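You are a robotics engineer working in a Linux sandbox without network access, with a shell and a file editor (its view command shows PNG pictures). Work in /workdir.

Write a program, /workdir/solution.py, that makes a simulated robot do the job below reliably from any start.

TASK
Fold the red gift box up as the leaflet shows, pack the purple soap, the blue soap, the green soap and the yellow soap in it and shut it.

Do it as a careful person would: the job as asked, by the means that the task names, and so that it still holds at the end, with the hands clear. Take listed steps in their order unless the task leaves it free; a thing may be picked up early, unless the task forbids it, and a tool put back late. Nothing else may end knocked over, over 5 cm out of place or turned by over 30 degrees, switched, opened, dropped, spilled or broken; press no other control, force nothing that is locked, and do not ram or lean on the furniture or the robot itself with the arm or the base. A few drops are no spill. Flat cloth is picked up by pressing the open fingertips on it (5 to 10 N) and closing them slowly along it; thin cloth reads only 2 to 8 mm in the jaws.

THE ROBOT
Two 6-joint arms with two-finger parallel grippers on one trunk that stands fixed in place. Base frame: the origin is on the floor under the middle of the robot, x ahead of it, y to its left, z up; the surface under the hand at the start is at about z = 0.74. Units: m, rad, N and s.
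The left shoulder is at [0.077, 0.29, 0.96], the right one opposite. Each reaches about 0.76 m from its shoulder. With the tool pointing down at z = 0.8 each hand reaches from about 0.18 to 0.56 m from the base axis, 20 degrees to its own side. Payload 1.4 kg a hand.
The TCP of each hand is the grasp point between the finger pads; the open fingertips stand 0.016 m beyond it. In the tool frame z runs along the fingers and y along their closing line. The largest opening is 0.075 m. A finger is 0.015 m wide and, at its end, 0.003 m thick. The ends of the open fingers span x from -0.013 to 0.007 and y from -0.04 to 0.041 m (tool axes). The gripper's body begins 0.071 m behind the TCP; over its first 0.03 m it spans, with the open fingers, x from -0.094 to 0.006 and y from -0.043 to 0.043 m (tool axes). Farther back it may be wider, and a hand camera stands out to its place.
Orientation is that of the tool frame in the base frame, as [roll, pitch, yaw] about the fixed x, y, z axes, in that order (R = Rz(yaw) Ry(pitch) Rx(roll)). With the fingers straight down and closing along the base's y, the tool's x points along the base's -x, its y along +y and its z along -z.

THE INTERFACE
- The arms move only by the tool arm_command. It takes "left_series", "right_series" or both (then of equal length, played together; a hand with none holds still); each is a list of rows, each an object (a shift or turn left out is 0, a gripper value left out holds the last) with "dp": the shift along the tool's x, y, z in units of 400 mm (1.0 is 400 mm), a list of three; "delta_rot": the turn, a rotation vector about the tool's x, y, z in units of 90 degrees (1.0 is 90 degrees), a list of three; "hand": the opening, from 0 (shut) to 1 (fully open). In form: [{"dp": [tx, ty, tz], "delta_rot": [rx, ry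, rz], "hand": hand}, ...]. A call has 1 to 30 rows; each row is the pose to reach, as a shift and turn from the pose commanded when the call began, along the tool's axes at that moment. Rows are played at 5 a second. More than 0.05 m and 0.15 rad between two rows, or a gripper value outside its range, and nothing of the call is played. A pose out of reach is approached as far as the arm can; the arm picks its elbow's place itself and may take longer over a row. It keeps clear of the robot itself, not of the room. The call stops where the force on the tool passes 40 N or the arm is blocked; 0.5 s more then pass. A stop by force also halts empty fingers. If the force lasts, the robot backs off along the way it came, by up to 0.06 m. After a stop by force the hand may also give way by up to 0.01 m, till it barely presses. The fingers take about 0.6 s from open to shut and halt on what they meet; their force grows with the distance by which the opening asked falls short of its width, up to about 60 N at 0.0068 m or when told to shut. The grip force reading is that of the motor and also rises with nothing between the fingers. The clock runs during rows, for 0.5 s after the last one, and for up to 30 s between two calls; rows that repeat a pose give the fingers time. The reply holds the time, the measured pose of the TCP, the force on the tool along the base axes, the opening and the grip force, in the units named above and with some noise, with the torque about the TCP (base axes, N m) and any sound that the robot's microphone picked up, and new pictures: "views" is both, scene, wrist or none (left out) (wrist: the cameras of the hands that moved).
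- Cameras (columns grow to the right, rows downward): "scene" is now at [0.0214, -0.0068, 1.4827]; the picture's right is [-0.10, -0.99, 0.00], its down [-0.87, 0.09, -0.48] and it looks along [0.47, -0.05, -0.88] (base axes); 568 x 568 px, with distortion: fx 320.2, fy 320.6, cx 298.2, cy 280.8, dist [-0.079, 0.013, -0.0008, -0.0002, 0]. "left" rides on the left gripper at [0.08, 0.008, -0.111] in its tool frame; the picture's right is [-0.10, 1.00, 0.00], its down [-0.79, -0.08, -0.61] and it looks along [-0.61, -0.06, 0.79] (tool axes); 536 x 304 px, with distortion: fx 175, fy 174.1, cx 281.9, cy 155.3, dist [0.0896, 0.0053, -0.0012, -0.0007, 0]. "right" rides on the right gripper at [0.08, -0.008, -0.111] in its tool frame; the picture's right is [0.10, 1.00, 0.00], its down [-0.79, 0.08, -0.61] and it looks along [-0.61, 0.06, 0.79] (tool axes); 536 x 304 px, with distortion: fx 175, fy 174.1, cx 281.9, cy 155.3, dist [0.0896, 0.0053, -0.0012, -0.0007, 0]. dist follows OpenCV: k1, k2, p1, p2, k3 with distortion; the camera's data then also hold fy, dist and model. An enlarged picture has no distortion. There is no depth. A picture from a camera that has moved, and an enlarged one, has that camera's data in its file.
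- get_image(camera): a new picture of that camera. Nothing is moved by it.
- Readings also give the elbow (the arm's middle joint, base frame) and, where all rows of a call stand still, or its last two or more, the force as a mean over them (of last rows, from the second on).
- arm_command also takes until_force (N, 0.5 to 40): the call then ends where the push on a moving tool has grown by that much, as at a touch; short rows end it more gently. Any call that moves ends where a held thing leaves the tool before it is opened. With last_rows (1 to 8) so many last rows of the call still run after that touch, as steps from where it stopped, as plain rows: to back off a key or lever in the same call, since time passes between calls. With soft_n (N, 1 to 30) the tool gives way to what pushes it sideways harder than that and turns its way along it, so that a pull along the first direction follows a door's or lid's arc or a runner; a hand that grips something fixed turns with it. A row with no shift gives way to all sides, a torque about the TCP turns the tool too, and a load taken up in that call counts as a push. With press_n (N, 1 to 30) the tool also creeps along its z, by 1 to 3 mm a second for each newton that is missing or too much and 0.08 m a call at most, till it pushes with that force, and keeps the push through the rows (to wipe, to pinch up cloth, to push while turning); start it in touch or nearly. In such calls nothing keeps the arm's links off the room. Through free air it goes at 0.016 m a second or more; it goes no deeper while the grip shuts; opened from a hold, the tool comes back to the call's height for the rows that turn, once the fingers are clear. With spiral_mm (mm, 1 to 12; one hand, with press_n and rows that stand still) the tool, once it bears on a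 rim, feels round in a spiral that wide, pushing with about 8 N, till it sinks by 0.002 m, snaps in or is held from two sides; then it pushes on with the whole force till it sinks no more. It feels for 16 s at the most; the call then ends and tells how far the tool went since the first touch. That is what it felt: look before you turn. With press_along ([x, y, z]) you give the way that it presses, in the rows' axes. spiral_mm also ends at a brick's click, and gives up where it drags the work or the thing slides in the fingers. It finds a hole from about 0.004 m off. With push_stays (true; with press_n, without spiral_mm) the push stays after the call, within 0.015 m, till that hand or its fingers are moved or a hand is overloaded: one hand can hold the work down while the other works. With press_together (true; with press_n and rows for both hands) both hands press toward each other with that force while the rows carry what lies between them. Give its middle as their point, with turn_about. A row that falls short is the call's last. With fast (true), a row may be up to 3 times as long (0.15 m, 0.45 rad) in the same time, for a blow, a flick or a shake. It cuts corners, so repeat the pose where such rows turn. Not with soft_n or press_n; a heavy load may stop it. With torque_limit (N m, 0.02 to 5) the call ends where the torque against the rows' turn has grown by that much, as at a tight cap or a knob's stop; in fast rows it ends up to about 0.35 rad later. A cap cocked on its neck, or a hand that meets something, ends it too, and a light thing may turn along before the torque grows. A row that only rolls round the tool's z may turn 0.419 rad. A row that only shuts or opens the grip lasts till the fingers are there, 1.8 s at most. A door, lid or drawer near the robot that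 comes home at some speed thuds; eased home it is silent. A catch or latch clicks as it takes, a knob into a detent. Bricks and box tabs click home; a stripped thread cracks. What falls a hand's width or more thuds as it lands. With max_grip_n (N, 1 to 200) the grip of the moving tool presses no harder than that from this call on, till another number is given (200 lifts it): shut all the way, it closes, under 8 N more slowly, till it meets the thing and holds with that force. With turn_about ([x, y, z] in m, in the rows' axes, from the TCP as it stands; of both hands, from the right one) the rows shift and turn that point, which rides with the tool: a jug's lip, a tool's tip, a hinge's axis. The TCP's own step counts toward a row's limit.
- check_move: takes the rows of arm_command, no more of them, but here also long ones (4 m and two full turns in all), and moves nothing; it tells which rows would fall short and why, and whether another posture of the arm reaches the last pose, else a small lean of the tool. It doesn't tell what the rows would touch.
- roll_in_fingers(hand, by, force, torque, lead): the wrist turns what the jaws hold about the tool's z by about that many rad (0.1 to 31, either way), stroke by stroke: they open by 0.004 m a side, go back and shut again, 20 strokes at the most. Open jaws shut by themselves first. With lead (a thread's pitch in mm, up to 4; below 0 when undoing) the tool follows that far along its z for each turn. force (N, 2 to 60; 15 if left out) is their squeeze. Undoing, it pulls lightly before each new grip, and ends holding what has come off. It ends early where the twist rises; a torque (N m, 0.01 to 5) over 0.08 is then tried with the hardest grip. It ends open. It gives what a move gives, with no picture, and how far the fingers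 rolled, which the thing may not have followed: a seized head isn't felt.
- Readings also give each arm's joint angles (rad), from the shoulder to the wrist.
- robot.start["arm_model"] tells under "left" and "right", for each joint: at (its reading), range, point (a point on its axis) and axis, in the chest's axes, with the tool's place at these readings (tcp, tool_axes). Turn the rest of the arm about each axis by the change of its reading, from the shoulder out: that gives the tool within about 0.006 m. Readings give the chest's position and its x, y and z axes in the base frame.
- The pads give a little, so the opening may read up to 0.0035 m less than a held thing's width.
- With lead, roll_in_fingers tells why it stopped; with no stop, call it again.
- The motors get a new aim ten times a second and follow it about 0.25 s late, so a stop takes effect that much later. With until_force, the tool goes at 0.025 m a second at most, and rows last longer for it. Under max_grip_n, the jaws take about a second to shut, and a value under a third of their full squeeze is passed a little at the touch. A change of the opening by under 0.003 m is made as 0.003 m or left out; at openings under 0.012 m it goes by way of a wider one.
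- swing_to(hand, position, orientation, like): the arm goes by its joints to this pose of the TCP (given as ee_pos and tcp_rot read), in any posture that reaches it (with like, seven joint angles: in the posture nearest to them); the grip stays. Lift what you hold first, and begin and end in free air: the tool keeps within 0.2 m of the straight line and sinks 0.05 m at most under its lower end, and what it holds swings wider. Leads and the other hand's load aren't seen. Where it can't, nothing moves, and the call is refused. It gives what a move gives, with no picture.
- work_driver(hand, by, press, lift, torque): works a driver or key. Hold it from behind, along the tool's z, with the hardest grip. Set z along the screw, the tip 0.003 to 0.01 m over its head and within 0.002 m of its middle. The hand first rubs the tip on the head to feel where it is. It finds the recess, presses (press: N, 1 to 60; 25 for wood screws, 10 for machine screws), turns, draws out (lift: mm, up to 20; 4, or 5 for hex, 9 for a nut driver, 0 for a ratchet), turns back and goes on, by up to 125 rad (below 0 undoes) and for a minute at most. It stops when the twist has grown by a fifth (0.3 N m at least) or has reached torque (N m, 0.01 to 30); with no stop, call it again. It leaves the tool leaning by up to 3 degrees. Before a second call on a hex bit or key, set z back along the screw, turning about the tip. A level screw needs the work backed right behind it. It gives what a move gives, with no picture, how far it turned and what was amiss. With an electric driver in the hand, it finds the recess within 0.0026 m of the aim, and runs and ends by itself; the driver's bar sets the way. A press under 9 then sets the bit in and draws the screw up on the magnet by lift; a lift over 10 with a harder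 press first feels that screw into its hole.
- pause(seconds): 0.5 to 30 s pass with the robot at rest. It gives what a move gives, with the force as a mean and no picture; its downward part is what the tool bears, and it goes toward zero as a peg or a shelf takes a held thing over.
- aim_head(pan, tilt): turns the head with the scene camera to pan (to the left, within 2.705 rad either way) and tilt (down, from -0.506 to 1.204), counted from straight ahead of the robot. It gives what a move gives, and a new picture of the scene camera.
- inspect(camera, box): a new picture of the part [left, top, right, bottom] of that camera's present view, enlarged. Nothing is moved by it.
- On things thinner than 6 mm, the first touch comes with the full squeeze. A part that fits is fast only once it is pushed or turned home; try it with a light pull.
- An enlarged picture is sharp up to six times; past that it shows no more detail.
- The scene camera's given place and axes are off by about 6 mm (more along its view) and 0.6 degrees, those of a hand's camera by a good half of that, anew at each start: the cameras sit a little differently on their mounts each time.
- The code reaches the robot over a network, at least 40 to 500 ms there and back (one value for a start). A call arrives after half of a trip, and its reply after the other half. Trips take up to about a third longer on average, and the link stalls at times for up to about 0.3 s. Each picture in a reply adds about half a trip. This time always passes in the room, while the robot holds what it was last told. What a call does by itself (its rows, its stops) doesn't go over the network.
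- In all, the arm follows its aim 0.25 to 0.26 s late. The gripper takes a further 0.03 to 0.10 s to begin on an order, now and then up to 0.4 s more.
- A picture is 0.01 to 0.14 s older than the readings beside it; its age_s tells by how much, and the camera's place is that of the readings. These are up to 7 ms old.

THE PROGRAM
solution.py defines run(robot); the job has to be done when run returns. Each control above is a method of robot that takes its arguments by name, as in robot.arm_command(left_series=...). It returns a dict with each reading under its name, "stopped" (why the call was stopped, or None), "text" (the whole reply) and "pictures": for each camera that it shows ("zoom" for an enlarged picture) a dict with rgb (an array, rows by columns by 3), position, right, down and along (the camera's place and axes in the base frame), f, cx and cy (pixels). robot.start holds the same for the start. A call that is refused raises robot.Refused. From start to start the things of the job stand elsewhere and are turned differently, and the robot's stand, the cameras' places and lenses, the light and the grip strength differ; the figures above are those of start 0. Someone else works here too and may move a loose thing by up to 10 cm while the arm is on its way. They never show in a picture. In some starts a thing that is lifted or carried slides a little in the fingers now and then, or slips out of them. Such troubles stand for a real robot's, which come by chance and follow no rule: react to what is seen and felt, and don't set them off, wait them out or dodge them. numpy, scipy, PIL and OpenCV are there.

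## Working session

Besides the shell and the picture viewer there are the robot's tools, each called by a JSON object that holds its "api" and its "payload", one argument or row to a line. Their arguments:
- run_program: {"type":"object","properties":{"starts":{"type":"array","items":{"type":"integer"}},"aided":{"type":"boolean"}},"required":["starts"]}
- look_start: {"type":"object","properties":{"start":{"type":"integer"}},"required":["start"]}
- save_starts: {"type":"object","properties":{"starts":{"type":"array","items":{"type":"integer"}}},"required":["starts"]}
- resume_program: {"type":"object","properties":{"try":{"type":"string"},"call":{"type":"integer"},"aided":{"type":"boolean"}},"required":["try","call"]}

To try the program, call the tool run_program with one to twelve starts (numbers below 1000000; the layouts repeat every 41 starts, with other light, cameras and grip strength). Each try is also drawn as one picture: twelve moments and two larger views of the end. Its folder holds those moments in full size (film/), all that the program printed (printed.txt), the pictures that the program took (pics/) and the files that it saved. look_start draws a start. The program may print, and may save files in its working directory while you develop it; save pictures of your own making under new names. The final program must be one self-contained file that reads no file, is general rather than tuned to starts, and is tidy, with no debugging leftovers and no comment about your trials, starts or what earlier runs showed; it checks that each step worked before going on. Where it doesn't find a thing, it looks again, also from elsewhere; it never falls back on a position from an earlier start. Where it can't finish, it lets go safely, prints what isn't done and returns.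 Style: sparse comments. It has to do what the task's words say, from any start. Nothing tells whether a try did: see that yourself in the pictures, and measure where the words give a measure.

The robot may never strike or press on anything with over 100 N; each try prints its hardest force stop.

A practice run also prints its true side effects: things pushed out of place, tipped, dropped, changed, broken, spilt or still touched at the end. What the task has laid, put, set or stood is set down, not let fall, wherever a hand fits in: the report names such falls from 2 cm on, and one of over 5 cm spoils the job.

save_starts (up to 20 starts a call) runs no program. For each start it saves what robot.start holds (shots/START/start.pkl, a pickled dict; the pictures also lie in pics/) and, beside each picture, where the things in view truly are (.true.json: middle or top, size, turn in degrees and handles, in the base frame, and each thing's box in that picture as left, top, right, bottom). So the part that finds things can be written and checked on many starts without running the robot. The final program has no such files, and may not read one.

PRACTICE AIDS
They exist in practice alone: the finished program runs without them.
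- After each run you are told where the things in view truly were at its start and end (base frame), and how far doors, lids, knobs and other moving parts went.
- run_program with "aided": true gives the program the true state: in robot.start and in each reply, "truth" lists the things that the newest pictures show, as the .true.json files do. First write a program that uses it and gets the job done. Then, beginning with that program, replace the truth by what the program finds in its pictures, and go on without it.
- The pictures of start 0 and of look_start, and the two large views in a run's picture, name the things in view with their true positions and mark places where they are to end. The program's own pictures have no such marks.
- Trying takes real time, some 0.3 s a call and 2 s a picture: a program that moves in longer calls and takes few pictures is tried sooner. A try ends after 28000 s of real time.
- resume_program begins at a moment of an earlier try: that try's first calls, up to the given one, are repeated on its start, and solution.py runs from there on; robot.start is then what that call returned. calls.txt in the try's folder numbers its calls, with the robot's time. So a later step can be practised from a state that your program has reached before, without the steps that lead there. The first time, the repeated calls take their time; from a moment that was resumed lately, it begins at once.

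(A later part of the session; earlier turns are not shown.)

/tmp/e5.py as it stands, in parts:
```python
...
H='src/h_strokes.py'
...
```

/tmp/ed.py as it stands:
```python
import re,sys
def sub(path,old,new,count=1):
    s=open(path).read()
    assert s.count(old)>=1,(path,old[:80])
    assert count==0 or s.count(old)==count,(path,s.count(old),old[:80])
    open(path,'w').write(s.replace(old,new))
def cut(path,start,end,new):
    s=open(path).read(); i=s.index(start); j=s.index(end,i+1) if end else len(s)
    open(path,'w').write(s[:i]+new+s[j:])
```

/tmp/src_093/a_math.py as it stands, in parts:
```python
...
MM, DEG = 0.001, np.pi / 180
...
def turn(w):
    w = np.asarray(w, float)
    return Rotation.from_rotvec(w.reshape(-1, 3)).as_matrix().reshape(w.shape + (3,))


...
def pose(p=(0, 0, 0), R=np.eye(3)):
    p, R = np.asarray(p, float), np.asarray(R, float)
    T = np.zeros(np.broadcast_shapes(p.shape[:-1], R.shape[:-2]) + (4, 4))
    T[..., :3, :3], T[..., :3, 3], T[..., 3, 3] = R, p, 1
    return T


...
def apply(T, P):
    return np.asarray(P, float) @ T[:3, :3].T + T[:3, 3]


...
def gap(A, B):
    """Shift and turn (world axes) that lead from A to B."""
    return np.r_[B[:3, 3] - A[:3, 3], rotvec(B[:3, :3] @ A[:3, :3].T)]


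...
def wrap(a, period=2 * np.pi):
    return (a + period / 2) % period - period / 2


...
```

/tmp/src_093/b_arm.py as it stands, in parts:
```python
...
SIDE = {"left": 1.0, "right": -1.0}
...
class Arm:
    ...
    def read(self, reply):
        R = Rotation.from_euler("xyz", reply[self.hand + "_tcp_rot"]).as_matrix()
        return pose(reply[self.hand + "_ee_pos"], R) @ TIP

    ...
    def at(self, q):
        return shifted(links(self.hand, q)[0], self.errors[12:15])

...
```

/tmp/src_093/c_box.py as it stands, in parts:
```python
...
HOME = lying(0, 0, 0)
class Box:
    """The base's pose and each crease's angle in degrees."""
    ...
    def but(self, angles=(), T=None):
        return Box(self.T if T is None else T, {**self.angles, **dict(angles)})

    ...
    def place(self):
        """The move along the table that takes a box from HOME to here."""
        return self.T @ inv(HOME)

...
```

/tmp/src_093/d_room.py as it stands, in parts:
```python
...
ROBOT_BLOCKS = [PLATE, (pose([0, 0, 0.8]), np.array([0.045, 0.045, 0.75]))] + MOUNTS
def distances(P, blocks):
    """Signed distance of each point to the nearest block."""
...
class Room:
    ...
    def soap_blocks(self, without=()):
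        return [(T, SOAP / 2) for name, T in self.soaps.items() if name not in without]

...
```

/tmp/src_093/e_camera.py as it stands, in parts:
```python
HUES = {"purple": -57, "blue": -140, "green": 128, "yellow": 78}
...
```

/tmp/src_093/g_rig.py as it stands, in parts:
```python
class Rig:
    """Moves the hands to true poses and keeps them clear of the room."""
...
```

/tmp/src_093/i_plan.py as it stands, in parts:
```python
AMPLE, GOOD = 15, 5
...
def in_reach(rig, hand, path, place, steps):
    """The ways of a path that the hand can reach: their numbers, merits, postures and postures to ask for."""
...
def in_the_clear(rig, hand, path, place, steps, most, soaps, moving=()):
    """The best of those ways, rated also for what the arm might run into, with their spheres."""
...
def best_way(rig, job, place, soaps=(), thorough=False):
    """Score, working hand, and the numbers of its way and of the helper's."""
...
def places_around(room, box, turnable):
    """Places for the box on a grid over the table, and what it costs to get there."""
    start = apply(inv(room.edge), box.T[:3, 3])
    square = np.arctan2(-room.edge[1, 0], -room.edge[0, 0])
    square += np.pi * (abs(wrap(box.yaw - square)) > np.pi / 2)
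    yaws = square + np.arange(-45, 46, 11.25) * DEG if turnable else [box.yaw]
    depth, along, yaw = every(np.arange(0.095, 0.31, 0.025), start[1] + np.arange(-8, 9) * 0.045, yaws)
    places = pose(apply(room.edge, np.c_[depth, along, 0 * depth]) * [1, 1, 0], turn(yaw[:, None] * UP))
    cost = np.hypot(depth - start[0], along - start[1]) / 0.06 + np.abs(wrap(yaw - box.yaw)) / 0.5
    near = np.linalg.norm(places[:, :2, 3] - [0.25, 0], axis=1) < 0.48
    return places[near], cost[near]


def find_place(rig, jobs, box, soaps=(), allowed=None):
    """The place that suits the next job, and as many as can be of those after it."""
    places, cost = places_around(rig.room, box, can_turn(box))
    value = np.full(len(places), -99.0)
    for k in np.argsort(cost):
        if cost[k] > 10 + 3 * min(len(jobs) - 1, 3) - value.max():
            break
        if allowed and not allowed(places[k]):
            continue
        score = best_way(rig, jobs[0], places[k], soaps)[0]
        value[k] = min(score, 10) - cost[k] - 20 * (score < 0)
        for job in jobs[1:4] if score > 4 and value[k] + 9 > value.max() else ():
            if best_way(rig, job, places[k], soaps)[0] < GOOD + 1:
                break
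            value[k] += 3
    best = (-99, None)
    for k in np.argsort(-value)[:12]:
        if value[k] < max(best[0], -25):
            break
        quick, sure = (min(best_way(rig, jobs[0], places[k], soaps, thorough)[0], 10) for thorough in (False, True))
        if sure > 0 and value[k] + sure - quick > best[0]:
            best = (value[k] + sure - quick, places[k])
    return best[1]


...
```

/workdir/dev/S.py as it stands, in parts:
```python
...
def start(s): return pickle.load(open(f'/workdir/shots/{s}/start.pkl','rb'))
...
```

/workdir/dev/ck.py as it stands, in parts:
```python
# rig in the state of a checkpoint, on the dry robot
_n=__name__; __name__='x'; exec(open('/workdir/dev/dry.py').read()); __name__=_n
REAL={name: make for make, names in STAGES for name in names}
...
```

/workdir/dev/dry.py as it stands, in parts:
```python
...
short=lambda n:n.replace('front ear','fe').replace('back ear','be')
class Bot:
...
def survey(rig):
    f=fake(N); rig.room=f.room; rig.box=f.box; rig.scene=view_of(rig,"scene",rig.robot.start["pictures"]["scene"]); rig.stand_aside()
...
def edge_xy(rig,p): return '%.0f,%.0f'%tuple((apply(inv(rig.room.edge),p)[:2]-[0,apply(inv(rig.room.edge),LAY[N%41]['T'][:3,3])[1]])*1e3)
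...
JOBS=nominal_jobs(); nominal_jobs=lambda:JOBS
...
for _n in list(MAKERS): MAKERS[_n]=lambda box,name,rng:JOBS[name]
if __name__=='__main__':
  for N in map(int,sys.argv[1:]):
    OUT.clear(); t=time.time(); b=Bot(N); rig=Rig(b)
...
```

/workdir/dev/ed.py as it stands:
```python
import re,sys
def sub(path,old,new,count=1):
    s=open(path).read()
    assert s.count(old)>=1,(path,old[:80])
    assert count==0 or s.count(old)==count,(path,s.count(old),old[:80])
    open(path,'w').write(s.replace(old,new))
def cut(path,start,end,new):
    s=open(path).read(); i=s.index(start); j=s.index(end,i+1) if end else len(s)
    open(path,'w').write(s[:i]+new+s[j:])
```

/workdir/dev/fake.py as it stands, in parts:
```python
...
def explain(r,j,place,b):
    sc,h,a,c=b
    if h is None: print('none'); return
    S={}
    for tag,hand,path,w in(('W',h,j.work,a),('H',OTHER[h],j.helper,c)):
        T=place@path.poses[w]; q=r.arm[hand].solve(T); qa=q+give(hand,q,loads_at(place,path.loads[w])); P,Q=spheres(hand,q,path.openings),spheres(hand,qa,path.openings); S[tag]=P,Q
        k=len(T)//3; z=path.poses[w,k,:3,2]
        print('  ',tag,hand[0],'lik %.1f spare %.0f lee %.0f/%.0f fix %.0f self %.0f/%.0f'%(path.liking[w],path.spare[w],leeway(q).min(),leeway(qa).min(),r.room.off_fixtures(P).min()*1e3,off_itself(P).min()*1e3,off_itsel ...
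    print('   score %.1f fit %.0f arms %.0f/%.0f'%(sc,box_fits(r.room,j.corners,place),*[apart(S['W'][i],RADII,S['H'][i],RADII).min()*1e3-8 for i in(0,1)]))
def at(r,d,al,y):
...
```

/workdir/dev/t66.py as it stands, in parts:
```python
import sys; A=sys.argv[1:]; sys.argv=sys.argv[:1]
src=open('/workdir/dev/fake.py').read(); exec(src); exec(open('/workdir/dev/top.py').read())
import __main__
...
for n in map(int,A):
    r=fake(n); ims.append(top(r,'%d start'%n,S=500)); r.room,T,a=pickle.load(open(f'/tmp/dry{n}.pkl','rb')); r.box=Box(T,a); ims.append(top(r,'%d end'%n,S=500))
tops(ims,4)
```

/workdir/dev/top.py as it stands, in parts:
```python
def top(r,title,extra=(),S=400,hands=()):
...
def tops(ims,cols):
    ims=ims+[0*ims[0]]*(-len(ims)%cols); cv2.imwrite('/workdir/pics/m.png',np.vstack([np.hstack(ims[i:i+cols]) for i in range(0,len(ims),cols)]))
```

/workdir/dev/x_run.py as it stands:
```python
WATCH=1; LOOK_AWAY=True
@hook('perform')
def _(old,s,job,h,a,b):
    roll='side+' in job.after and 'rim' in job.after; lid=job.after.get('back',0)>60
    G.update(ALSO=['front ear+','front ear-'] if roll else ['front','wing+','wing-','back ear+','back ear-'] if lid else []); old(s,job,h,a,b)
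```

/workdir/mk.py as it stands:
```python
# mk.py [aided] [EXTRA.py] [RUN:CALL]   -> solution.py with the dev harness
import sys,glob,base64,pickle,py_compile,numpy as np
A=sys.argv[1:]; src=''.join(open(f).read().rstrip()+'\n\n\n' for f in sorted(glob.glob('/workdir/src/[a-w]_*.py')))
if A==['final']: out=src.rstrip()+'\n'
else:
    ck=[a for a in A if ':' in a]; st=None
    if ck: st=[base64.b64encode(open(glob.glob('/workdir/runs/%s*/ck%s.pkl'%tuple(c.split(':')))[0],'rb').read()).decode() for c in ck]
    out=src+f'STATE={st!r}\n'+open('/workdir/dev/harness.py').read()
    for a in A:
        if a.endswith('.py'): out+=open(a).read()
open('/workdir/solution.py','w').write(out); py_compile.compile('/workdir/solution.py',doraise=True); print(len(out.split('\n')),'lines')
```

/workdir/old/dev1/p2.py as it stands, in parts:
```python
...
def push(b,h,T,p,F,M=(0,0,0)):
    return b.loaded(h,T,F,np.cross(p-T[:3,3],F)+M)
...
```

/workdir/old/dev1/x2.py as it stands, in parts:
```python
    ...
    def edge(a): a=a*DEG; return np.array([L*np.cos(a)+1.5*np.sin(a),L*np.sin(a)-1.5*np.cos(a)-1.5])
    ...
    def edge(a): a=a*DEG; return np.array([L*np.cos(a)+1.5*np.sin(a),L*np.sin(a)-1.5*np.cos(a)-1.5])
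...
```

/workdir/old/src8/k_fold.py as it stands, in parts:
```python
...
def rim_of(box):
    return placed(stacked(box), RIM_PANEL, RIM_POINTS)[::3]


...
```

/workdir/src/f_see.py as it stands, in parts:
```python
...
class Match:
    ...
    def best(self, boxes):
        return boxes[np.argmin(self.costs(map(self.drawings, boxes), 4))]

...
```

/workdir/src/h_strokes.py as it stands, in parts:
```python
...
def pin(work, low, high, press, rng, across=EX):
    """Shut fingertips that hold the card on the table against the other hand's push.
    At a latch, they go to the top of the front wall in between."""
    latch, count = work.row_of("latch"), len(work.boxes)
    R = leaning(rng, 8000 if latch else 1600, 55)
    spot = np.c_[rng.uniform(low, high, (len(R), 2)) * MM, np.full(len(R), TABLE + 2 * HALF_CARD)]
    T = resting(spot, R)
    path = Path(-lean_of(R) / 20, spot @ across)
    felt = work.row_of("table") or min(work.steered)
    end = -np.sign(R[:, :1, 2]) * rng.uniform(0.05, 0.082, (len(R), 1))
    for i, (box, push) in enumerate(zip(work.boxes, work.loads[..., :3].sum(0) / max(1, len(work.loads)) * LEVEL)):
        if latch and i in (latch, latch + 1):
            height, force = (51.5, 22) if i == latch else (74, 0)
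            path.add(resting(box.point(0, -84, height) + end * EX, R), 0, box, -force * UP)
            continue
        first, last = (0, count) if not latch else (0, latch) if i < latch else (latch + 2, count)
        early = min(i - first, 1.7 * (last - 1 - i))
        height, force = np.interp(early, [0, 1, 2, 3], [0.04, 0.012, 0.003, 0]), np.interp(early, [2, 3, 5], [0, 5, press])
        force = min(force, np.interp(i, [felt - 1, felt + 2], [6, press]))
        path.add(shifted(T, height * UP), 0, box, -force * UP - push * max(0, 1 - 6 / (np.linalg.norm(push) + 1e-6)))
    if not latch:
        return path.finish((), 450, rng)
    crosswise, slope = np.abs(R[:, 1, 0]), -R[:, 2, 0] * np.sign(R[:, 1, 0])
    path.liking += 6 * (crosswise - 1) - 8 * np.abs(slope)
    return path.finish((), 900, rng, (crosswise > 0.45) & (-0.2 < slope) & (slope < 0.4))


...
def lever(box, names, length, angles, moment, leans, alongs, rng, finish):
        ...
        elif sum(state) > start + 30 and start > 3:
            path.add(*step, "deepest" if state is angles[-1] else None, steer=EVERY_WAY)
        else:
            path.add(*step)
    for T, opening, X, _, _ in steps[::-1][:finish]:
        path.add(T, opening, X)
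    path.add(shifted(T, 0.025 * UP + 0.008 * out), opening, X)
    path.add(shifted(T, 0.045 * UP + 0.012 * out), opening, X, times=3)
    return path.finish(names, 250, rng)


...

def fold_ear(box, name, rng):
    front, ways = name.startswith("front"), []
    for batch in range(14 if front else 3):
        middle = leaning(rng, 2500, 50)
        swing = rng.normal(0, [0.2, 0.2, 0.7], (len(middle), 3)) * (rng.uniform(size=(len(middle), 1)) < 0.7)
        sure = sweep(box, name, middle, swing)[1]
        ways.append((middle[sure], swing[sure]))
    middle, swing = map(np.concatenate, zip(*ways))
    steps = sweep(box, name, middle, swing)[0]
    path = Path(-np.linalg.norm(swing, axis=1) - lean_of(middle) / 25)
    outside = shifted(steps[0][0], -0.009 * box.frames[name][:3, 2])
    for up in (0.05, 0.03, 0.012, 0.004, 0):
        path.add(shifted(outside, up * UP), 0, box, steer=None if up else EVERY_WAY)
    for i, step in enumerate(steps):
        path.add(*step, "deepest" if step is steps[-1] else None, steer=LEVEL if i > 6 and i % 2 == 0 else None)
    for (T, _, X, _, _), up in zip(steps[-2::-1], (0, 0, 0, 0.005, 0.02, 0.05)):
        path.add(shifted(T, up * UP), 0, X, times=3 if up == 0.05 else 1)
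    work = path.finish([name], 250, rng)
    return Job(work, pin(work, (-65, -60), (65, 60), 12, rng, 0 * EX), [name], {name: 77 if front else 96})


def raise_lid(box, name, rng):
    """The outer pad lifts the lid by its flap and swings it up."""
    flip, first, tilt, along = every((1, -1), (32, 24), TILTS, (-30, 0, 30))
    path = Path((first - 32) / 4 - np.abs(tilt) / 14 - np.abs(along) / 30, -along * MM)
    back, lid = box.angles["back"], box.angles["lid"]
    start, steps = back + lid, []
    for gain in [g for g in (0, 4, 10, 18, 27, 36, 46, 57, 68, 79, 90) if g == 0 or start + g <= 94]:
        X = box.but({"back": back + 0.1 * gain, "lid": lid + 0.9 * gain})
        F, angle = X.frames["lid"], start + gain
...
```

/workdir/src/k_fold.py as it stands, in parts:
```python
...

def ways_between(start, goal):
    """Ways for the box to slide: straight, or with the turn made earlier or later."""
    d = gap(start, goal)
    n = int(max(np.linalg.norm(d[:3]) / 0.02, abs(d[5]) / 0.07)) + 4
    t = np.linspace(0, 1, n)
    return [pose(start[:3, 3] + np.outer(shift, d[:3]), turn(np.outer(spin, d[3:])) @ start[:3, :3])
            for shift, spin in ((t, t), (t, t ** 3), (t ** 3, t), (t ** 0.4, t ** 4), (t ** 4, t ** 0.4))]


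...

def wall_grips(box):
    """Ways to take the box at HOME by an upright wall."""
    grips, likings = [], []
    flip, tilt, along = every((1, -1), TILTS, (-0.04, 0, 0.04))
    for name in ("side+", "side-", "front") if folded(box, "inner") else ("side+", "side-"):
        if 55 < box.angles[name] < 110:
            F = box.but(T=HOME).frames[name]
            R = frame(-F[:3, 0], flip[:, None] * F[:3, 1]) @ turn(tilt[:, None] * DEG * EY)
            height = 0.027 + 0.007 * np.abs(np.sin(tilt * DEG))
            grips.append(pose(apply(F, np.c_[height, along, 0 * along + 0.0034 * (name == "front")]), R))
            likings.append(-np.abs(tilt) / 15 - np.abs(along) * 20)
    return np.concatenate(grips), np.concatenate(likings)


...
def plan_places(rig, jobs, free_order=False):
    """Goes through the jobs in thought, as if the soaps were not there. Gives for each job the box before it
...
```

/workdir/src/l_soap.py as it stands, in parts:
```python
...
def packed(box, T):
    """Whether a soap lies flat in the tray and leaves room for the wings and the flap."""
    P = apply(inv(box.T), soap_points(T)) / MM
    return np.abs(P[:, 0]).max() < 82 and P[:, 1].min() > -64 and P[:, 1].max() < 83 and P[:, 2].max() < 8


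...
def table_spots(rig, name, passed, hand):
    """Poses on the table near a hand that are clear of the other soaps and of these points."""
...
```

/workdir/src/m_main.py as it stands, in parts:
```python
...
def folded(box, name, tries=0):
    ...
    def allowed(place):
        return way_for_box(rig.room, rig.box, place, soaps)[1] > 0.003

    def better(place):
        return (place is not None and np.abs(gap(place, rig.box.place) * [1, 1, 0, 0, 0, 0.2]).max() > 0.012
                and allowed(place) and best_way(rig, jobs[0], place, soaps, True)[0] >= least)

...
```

View /workdir/pics/m.png

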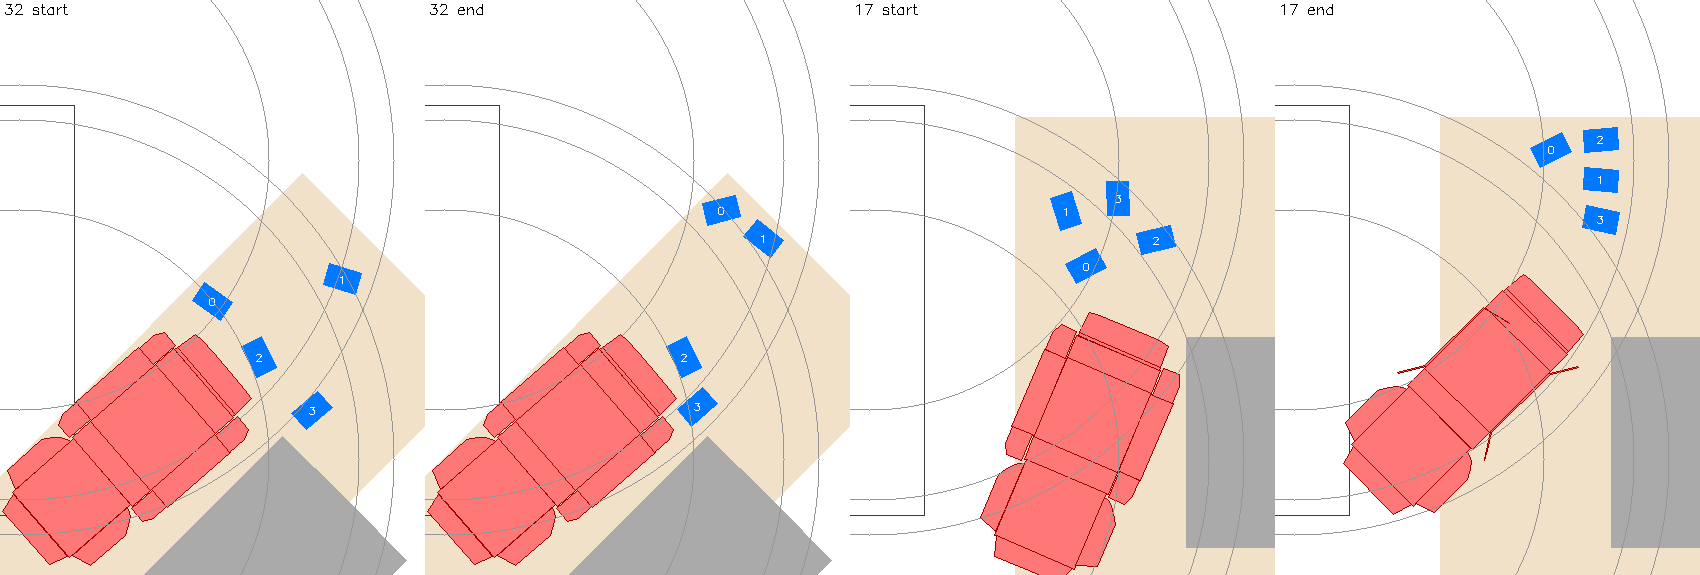

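```bash
cd /workdir && export OMP_NUM_THREADS=1 OPENBLAS_NUM_THREADS=1 && cat > dev/t67.py <<'EOF'
import sys; A=sys.argv[1:]; sys.argv=sys.argv[:1]
exec(open('/workdir/dev/dry.py').read().split("if __name__=='__main__':\n  for N")[0]); exec(open('/workdir/dev/top.py').read())
def load(n):
    global N; N=n; r=Rig(Bot(n)); survey(r); r.room,T,a=pickle.load(open(f'/tmp/dry{n}.pkl','rb')); r.box=Box(T,a); return r
def dots(im,P,c,S=500):
    for p in P: cv2.circle(im,(int((p[0]-0.02)*S),int((0.62-p[1])*S)),1,c,-1)
if __name__=='__main__':
  ims=[]
  for n in map(int,A):
    r=load(n); jobs={k:j for k,j in JOBS.items() if not folded(r.box,k)}
    plan=plan_places(r,jobs); names=list(plan)
    print(n,[(short(k),edge_xy(r,B.T[:3,3]),round(B.yaw/DEG),round(best_way(r,JOBS[k],B.place,(),True)[0],1)) for k,(B,_) in plan.items()])
    for P in (plan[names[0]][1],np.concatenate([plan[k][1] for k in names[:-1]])):
        im=top(r,str(n),S=500); dots(im,P[::3],(0,120,0)); dots(im,table_spots(r,2,P,'left')[:,:3,3],(255,0,255)); ims.append(im)
  tops(ims,4)
EOF
python dev/t67.py 32 17; cat /tmp/dryA.txt /tmp/dryB.txt | grep -v "^2[0-8] \|^32\|^17"
```

```text
32 [('side+', '145,270', 131, np.float64(1.3)), ('side-', '95,90', 124, np.float64(10.2)), ('fe+', '95,90', 124, np.float64(13.2)), ('fe-', '95,90', 124, np.float64(7.2)), ('front', '95,135', 158, np.float64(9.9)), ('inner', '95,135', 158, np.float64(10.2)), ('be+', '95,135', 158, np.float64(8.7)), ('be-', '95,135', 158, np.float64(13.7)), ('wing+', '95,315', 146, np.float64(11.5)), ('wing-', '95,315', 146, np.float64(10.7)), ('flap', '95,315', 146, np.float64(12.4)), ('lid', '95,315', 146, np.float64(14.0)), ('back', '95,315', 146, np.float64(13.0)), ('shut', '95,315', 146, np.float64(12.9))]
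17 [('fe-', '95,360', -135, np.float64(11.7)), ('front', '95,315', -158, np.float64(6.1)), ('inner', '95,315', -158, np.float64(6.6)), ('be+', '95,315', -158, np.float64(14.0)), ('be-', '245,315', 135, np.float64(12.0)), ('wing+', '245,315', 135, np.float64(10.8)), ('wing-', '245,315', 135, np.float64(6.1)), ('flap', '245,315', 135, np.float64(11.4)), ('lid', '245,315', 135, np.float64(13.6)), ('back', '245,315', 135, np.float64(12.0)), ('shut', '220,315', 158, np.float64(10.3))]
0 p2R p1L p3L p0L drag[120,45] s s f T f T f f b b T w w f l b PK3L PK1L PK2R PK0L shut OK | 304 47s
1 p1L p2L p3L drag[170,45] s T s f T f T f f b T b w w f l b PK2L PK1L PK0L PK3L shut OK | 299 99s
29 p3L p1L p0L p2L drag[170,135] s T s f T f T f f b b w T w f l b PK2L PK1L PK0L PK3L shut OK | 312 105s
```

View /workdir/pics/m.png

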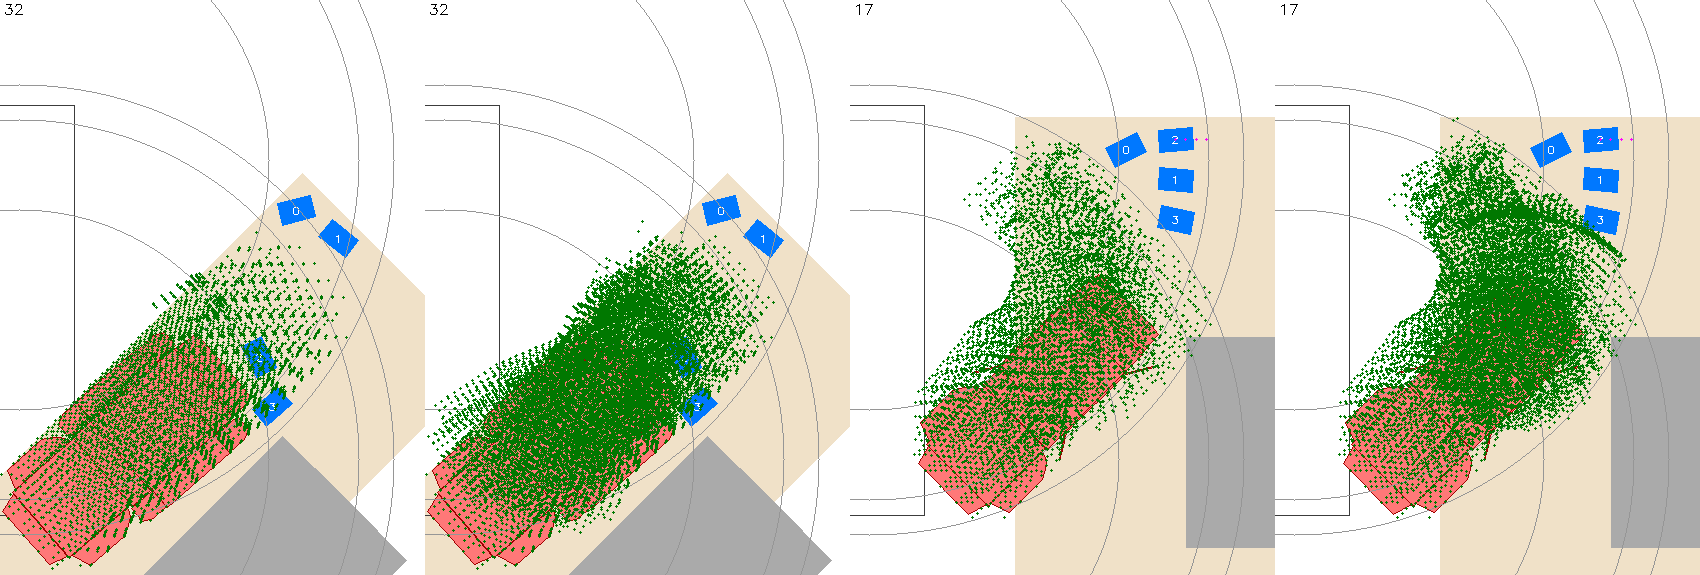

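```bash
cd /workdir && export OMP_NUM_THREADS=1 OPENBLAS_NUM_THREADS=1 && cat > /tmp/e2.py <<'EOF'
import sys; sys.path.insert(0,'dev')
from ed import *
cut('src/k_fold.py','def ways_between','def wall_grips','''def ways_between(start, goal, bulge):
    """Ways for the box to slide, with the turn made evenly, earlier or later."""
    d = gap(start, goal)
    n = int(max((np.linalg.norm(d[:3]) + 2 * np.linalg.norm(bulge)) / 0.02, abs(d[5]) / 0.07)) + 4
    t = np.linspace(0, 1, n)
    return [pose(start[:3, 3] + np.outer(shift, d[:3]) + np.outer(np.sin(np.pi * t), bulge),
                 turn(np.outer(spin, d[3:])) @ start[:3, :3])
            for shift, spin in ((t, t), (t, t ** 3), (t ** 3, t), (t ** 0.4, t ** 4), (t ** 4, t ** 0.4))]


def way_for_box(room, box, goal, soaps):
    """The clearest of those ways and its clearance."""
    rim = rim_of(box.but(T=HOME))
    blocks = room.fixtures + ROBOT_BLOCKS[1:] + list(soaps)

    def clearance(way):
        return min(0.015, distances(np.array([apply(T, rim) for T in way[1:]]), blocks).min(),
                   room.depth(way[1:, :3, 3]).min() - 0.065)

    ways = ways_between(box.place, goal, np.zeros(3))
    spare = list(map(clearance, ways))
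    if max(spare) < 0.004 < clearance(ways[0][-2:]):
        for depth in (-0.035, 0.035, -0.07, 0.07):
            ways += ways_between(box.place, goal, depth * room.edge[:3, 0])
        spare += [min(0.008, clearance(way)) for way in ways[len(spare):]]
    return ways[np.argmax(spare)], max(spare)


''')
sub('src/i_plan.py','''def find_place(rig, jobs, box, soaps=(), allowed=None):
    """The place that suits the next job, and as many as can be of those after it."""''','''def find_place(rig, jobs, box, soaps=()):
    """The value of the place that suits the next job and as many as can be of those after it, and that place."""''')
sub('src/i_plan.py','''        if allowed and not allowed(places[k]):
            continue
        score = best_way(rig, jobs[0], places[k], soaps)[0]
''','''        score = best_way(rig, jobs[0], places[k], soaps)[0]
        if score < 0 or way_for_box(rig.room, box, places[k], soaps)[1] < 0.003:
            continue
''')
EOF
sed -n '/^def find_place/,/^def can_turn/p' src/i_plan.py
```

```text
def find_place(rig, jobs, box, soaps=(), allowed=None):
    """The place that suits the next job, and as many as can be of those after it."""
    places, cost = places_around(rig.room, box, can_turn(box))
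    value = np.full(len(places), -99.0)
    for k in np.argsort(cost):
        if cost[k] > 10 + 3 * min(len(jobs) - 1, 3) - value.max():
            break
        if allowed and not allowed(places[k]):
            continue
        score = best_way(rig, jobs[0], places[k], soaps)[0]
        value[k] = min(score, 10) - cost[k] - 20 * (score < 0)
        for job in jobs[1:4] if score > 4 and value[k] + 9 > value.max() else ():
            if best_way(rig, job, places[k], soaps)[0] < GOOD + 1:
                break
            value[k] += 3
    best = (-99, None)
    for k in np.argsort(-value)[:12]:
        if value[k] < max(best[0], -25):
            break
        quick, sure = (min(best_way(rig, jobs[0], places[k], soaps, thorough)[0], 10) for thorough in (False, True))
        if sure > 0 and value[k] + sure - quick > best[0]:
            best = (value[k] + sure - quick, places[k])
    return best[1]


def can_turn(box):
```

```bash
cd /workdir && export OMP_NUM_THREADS=1 OPENBLAS_NUM_THREADS=1 && python - <<'EOF'
s=open('/tmp/e2.py').read()
s=s[:s.index("sub('src/i_plan.py','''        if allowed")]
s+='''
sub('src/i_plan.py',"""        if allowed and not allowed(places[k]):
            continue
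""","""        if way_for_box(rig.room, box, places[k], soaps)[1] < 0.003:
            continue
""")
sub('src/i_plan.py',"    return best[1]\\n","    return best\\n")
sub('src/k_fold.py',"""            name = names[0]
            place = find_place(rig, [jobs[name] for name in names], box)
            if place is not None:
""","""            value, place, name = -99, None, names[0]
            for first in pair:
                if value < GOOD:
                    order = sorted(names, key=lambda name: name != first)
                    option = find_place(rig, [jobs[name] for name in order], box)
                    if option[0] > value:
                        (value, place), name = option, first
            if place is not None:
""")
cut('src/m_main.py','    def allowed(place):','def get_ready',"""    def better(place):
        return (place is not None and np.abs(gap(place, rig.box.place) * [1, 1, 0, 0, 0, 0.2]).max() > 0.012
                and way_for_box(rig.room, rig.box, place, soaps)[1] >= 0.003
                and best_way(rig, jobs[0], place, soaps, True)[0] >= least)

    if better(planned):
        return planned
    place = find_place(rig, jobs, rig.box, soaps)[1]
    return place if better(place) else None


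""")
sub('src/k_fold.py',"""            if not push.any() and np.linalg.norm(miss) > 0.018:
                raise Stopped
""","""            if not push.any() and (np.linalg.norm(miss) > 0.018 or self.rig.reply[self.hand + "_force"][2] > 22):
                raise Stopped
""")
sub('src/l_soap.py',"""            names = [name for name, T in rig.room.soaps.items() if not packed(rig.box, T)]
""","""            names = [name for name in HUES if not packed(rig.box, rig.room.soaps[name])]
""")
sub('src/l_soap.py',"""            names.sort(key=lambda name: np.linalg.norm(rig.room.soaps[name][:2, 3] - rig.box.T[:2, 3]))
""","")
'''
exec(s)
EOF
grep -n "HUES" src/e_camera.py; grep -n "find_place" src/*.py; cat /tmp/dryA.txt /tmp/dryB.txt | grep -v "^2[0-9] \|^32\|^17"
```

```text
1:HUES = {"purple": -57, "blue": -140, "green": 128, "yellow": 78}
99:        strengths = self.tints @ np.array([(np.cos(hue * DEG), np.sin(hue * DEG)) for hue in (HUES[name], 10, *HUES.values())]).T
src/i_plan.py:102:def find_place(rig, jobs, box, soaps=()):
src/k_fold.py:263:                    option = find_place(rig, [jobs[name] for name in order], box)
src/m_main.py:34:    place = find_place(rig, jobs, rig.box, soaps)[1]
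0 p2R p1L p3L p0L drag[120,45] s s f T f T f f b b T w w f l b PK3L PK1L PK2R PK0L shut OK | 304 47s
1 p1L p2L p3L drag[170,45] s T s f T f T f f b T b w w f l b PK2L PK1L PK0L PK3L shut OK | 299 99s
2 p3L p1L s T s f T f T f f b T b w w f l b PK1L PK3L PK2L PK0L shut OK | 288 97s
```

```bash
cd /workdir && export OMP_NUM_THREADS=1 OPENBLAS_NUM_THREADS=1 && pkill -f dev/dry.py; cat /tmp/dryA.txt /tmp/dryB.txt | grep -v "^2[0-9] \|^32\|^17"; (V=1 timeout 500 python dev/dry.py 32 > /tmp/dryA.txt 2>&1 &) ; V=1 timeout 500 python dev/dry.py 17; sleep 20; cat /tmp/dryA.txt
```

```text
0 p2R p1L p3L p0L drag[120,45] s s f T f T f f b b T w w f l b PK3L PK1L PK2R PK0L shut OK | 304 47s
1 p1L p2L p3L drag[170,45] s T s f T f T f f b T b w w f l b PK2L PK1L PK0L PK3L shut OK | 299 99s
2 p3L p1L s T s f T f T f f b T b w w f l b PK1L PK3L PK2L PK0L shut OK | 288 97s
17 p0L(302,550) p2L(342,470) drag[120,90] side+L tow[95,90] side-R fe+L REPLAN REPLAN REPLAN REPLAN REPLAN REPLAN FAILED there is no way to fold the front ear- | 90 351s
32 p0L(42,470) p2L(122,530) p3R(42,370) p1L(82,290) drag[95,45] side-R tow[95,45] side+L fe+L fe-R tow[95,45] frontL frontL tow[95,135] be+R be-R tow[270,270] wing+L wing-R flapL lidL tow[195,180] backR PK0L PK1R PK2L PK3L backR OK | 312 85s
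```

```bash
cd /workdir && export OMP_NUM_THREADS=1 OPENBLAS_NUM_THREADS=1 && cat > dev/t68.py <<'EOF'
exec(open('/workdir/dev/t67.py').read().split("if __name__=='__main__':\n  ims")[0])
r=load(int(A[0])); job=JOBS[A[1]]; soaps=r.room.soap_blocks()
places,cost=places_around(r.room,r.box,True)
print('now',edge_xy(r,r.box.T[:3,3]),r.box.yaw/DEG,best_way(r,job,r.box.place,soaps,True)[0])
out=[]
for P,c in zip(places,cost):
    s=best_way(r,job,P)[0]
    if s>1: out.append((c,s,P))
for c,s,P in sorted(out,key=lambda o:o[0])[:25]:
    rim=rim_of(r.box.but(T=HOME)); 
    print('%.1f'%c,edge_xy(r,P[:3,3]),'%.0f'%(np.arctan2(P[1,0],P[0,0])/DEG),'score %.1f'%s,'way %.0f / %.0f'%(way_for_box(r.room,r.box,P,())[1]*1e3,way_for_box(r.room,r.box,P,soaps)[1]*1e3),'goal',[round(distances(apply(P,rim),[b]).min()*1e3) for b in r.room.fixtures+ROBOT_BLOCKS[1:]+soaps])
print([round(distances(rim_of(r.box),[b]).min()*1e3) for b in r.room.fixtures+ROBOT_BLOCKS[1:]+soaps])
EOF
python dev/t68.py 17 "front ear-"
```

```text
now 95,90 135.0 -9
7.6 95,360 -135 score 11.7 way -7 / -8 goal [-7, 149, 799, 273, 411, 178, 149, 18, 101, 1]
7.7 120,360 -135 score 6.1 way -17 / -17 goal [-17, 124, 799, 293, 432, 199, 131, 0, 96, -2]
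8.4 95,405 -135 score 5.9 way 13 / -10 goal [16, 149, 844, 301, 437, 176, 117, 44, 60, -10]
[60, 246, 529, 209, 110, 407, 267, 108, 220, 120]
```

```bash
cd /workdir && export OMP_NUM_THREADS=1 OPENBLAS_NUM_THREADS=1 && sed -i 's/^places,cost=places_around(r.room,r.box,True)/exec(open("\/workdir\/src\/i_plan.py").read().replace("np.arange(-45, 46, 11.25)","np.arange(-90, 91, 11.25)")); places,cost=places_around(r.room,r.box,True)/' dev/t68.py && python dev/t68.py 17 "front ear-"
```

```text
now 95,90 135.0 -9
2.3 95,135 90 score 1.2 way 15 / 15 goal [59, 246, 733, 64, 126, 230, 303, 142, 231, 170]
7.3 95,315 -124 score 5.4 way -21 / -21 goal [-21, 119, 784, 221, 390, 197, 180, -2, 111, 28]
7.6 95,360 -135 score 11.7 way -7 / -8 goal [-7, 149, 799, 273, 411, 178, 149, 18, 101, 1]
7.7 120,360 -135 score 6.1 way -17 / -17 goal [-17, 124, 799, 293, 432, 199, 131, 0, 96, -2]
8.0 95,360 -124 score 4.9 way -10 / -10 goal [-7, 119, 829, 243, 427, 179, 136, 9, 70, -2]
8.4 95,405 -135 score 5.9 way 13 / -10 goal [16, 149, 844, 301, 437, 176, 117, 44, 60, -10]
8.4 95,360 -112 score 7.4 way -10 / -12 goal [11, 99, 864, 222, 414, 187, 102, 4, 44, -10]
8.4 120,360 -112 score 7.4 way -20 / -20 goal [2, 74, 864, 244, 427, 207, 103, 13, 33, -2]
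8.5 95,315 -90 score 7.8 way -21 / -22 goal [33, 98, 913, 211, 326, 190, 85, -2, 4, -4]
8.5 120,315 -90 score 11.5 way -27 / -32 goal [33, 73, 913, 236, 338, 210, 86, -2, 4, -8]
8.6 145,315 -90 score 11.5 way -37 / -43 goal [33, 48, 913, 261, 352, 231, 88, -2, 4, -2]
8.7 170,315 -90 score 10.9 way -45 / -53 goal [33, 23, 913, 286, 367, 253, 90, -7, 4, -2]
8.8 95,405 -124 score 5.3 way 10 / -10 goal [10, 119, 874, 270, 464, 168, 91, 42, 38, -10]
8.8 95,360 -101 score 11.5 way -7 / -12 goal [29, 92, 908, 211, 391, 187, 74, 3, 3, -10]
8.8 120,360 -101 score 11.4 way -18 / -23 goal [28, 67, 908, 235, 401, 209, 71, 8, 1, -8]
8.9 145,360 -101 score 10.7 way -23 / -31 goal [28, 42, 908, 259, 412, 231, 73, 2, 0, -2]
9.0 170,360 -101 score 10.7 way -33 / -38 goal [28, 17, 908, 284, 424, 254, 74, -2, -5, -2]
9.2 95,405 -112 score 10.7 way 9 / -10 goal [49, 99, 909, 244, 452, 173, 58, 42, -1, -9]
9.2 120,405 -112 score 9.7 way -4 / -10 goal [34, 74, 909, 265, 464, 194, 59, 30, -2, -2]
9.2 95,360 -90 score 11.3 way -9 / -12 goal [78, 98, 958, 215, 364, 180, 40, 4, -2, -4]
9.2 120,360 -90 score 10.9 way -18 / -23 goal [78, 73, 958, 240, 375, 201, 41, 5, -2, -10]
9.2 145,405 -112 score 5.4 way -9 / -15 goal [29, 49, 909, 287, 478, 215, 60, 8, -5, 3]
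9.3 145,360 -90 score 10.6 way -23 / -31 goal [78, 48, 958, 265, 388, 223, 43, 5, -2, -2]
9.3 170,405 -112 score 5.1 way -16 / -22 goal [29, 24, 909, 309, 493, 237, 58, -2, -8, 12]
9.4 170,360 -90 score 10.7 way -31 / -40 goal [78, 23, 958, 289, 401, 245, 45, -2, -2, -2]
[60, 246, 529, 209, 110, 407, 267, 108, 220, 120]
```

```bash
cd /workdir && export OMP_NUM_THREADS=1 OPENBLAS_NUM_THREADS=1 && cat > dev/t69.py <<'EOF'
exec(open('/workdir/dev/t67.py').read().split("if __name__=='__main__':\n  ims")[0])
r=load(17); H=open('/workdir/src/h_strokes.py').read(); E=H[H.index('def fold_ear'):H.index('def raise_lid')]
for tag,src in (('base',E),('more',E.replace('14 if front','40 if front').replace('250, rng','900, rng')),('lean65',E.replace('2500, 50','2500, 65').replace('14 if front','25 if front').replace('250, rng','500, rng'))):
    exec(src); t=time.time(); job=fold_ear(r.box.but(T=HOME),'front ear-',np.random.default_rng(0)); print(tag,len(job.work.poses),'%.1fs'%(time.time()-t))
    for yaw in(-56,-45,-22,0,22):
        row=[]
        for al in(-0.09,0,0.09,0.18):
            P=at(r,0.095,al,yaw); n=[len(in_reach(r,h,job.work,P,job.keys)[0]) for h in SIDE]; m=[len(in_the_clear(r,h,job.work,P,job.keys,90,(),job.moving)[0]) for h in SIDE]
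            row.append('%s %s %.1f'%(n,m,best_way(r,job,P,(),True)[0]))
        print('  ',yaw,' | '.join(row))
EOF
python dev/t69.py
```

```text
base 96 2.0s
   -56 [0, 0] [0, 0] -9.0 | [0, 0] [0, 0] -9.0 | [0, 0] [0, 0] -9.0 | [0, 0] [0, 0] -9.0
   -45 [0, 0] [0, 0] -9.0 | [0, 0] [0, 0] -9.0 | [0, 0] [0, 0] -9.0 | [0, 0] [0, 0] -9.0
   -22 [0, 0] [0, 0] -9.0 | [0, 0] [0, 0] -9.0 | [0, 0] [0, 0] -9.0 | [0, 0] [0, 0] -9.0
   0 [0, 0] [0, 0] -9.0 | [0, 0] [0, 0] -9.0 | [0, 0] [0, 0] -9.0 | [0, 0] [0, 0] -9.0
   22 [0, 0] [0, 0] -9.0 | [0, 0] [0, 0] -9.0 | [0, 0] [0, 0] -9.0 | [0, 0] [0, 0] -9.0
more 284 7.1s
   -56 [0, 0] [0, 0] -9.0 | [0, 0] [0, 0] -9.0 | [0, 0] [0, 0] -9.0 | [0, 0] [0, 0] -9.0
   -45 [0, 0] [0, 0] -9.0 | [0, 0] [0, 0] -9.0 | [0, 0] [0, 0] -9.0 | [0, 0] [0, 0] -9.0
   -22 [0, 0] [0, 0] -9.0 | [0, 0] [0, 0] -9.0 | [0, 0] [0, 0] -9.0 | [0, 0] [0, 0] -9.0
   0 [0, 0] [0, 0] -9.0 | [0, 0] [0, 0] -9.0 | [0, 0] [0, 0] -9.0 | [0, 0] [0, 0] -9.0
   22 [0, 0] [0, 0] -9.0 | [0, 0] [0, 0] -9.0 | [0, 0] [0, 0] -9.0 | [0, 0] [0, 0] -9.0
lean65 157 4.4s
   -56 [0, 0] [0, 0] -9.0 | [0, 0] [0, 0] -9.0 | [0, 0] [0, 0] -9.0 | [0, 0] [0, 0] -9.0
   -45 [0, 0] [0, 0] -9.0 | [0, 0] [0, 0] -9.0 | [0, 0] [0, 0] -9.0 | [0, 0] [0, 0] -9.0
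   -22 [0, 0] [0, 0] -9.0 | [0, 0] [0, 0] -9.0 | [0, 0] [0, 0] -9.0 | [0, 0] [0, 0] -9.0
   0 [0, 0] [0, 0] -9.0 | [0, 0] [0, 0] -9.0 | [0, 0] [0, 0] -9.0 | [0, 0] [0, 0] -9.0
   22 [0, 0] [0, 0] -9.0 | [0, 0] [0, 0] -9.0 | [0, 0] [0, 0] -9.0 | [0, 0] [0, 0] -9.0
```

```bash
cd /workdir && export OMP_NUM_THREADS=1 OPENBLAS_NUM_THREADS=1 && python - <<'EOF'
import sys; sys.path.insert(0,'dev')
from ed import *
sub('src/i_plan.py','''    square = np.arctan2(-room.edge[1, 0], -room.edge[0, 0])
    square += np.pi * (abs(wrap(box.yaw - square)) > np.pi / 2)
    yaws = square + np.arange(-45, 46, 11.25) * DEG if turnable else [box.yaw]
''','''    square = np.arctan2(-room.edge[1, 0], -room.edge[0, 0])
    yaws = square + np.r_[-135, -112, -90, np.arange(-45, 46, 11.25)] * DEG if turnable else [box.yaw]
''')
sub('src/i_plan.py','''    near = np.linalg.norm(places[:, :2, 3] - [0.25, 0], axis=1) < 0.48
''','''    cost += 5 * turnable * (np.abs(wrap(yaw - square)) > 1)
    near = np.linalg.norm(places[:, :2, 3] - [0.25, 0], axis=1) < 0.48
''')
EOF
python - <<'EOF'
exec(open('/workdir/dev/lay.py').read().split("if __name__")[0])
print([int(round(wrap(Box(L['T']).yaw-np.arctan2(-L['edge'][1,0],-L['edge'][0,0]))/DEG)) for L in (LAY[i] for i in range(41))])
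EOF
(V=1 timeout 500 python dev/dry.py 6 > /tmp/dryA.txt 2>&1 &) ; V=1 timeout 500 python dev/dry.py 17; cat /tmp/dryA.txt
```

```text
[-35, -9, -2, 3, 9, -1, 5, 1, -14, -1, -22, -7, -24, 12, 8, -4, -33, -23, -3, -6, 1, -32, 0, -5, -18, 11, -11, -4, -9, -1, 8, -21, -4, -13, 2, -6, -20, -8, -10, 2, -30]
17 p0L(42,530) p2L(142,530) p1L(122,430) p3L(242,550) drag[120,90] side+L tow[95,90] side-R fe+L tow[95,180] fe-R frontR tow[95,45] frontL be+R be-R tow[245,315] wing+L wing-R flapR lidR backR PK0L PK1L PK2L PK3L tow[220,315] backR OK | 313 100s
6 p0L(282,533) p3L(222,433) p2L(182,533) side-R tow[145,0] side+L fe+L tow[95,45] fe-L tow[145,90] frontL frontL be+R be-R tow[245,225] wing+L wing-R flapR lidR backR PK0L PK1L PK2L PK3L backR OK | 294 79s
```

```bash
cd /workdir && export OMP_NUM_THREADS=1 OPENBLAS_NUM_THREADS=1 && python mk.py dev/x_run.py && rm -rf /tmp/src_099 && cp -r src /tmp/src_099 && (nohup nice -n 19 python dev/dry.py 3 5 7 8 9 12 16 25 29 30 31 33 34 35 36 37 38 39 40 22 23 24 26 27 28 0 1 2 > /tmp/dryA.txt 2>&1 &)
```

```text
2769 lines
```

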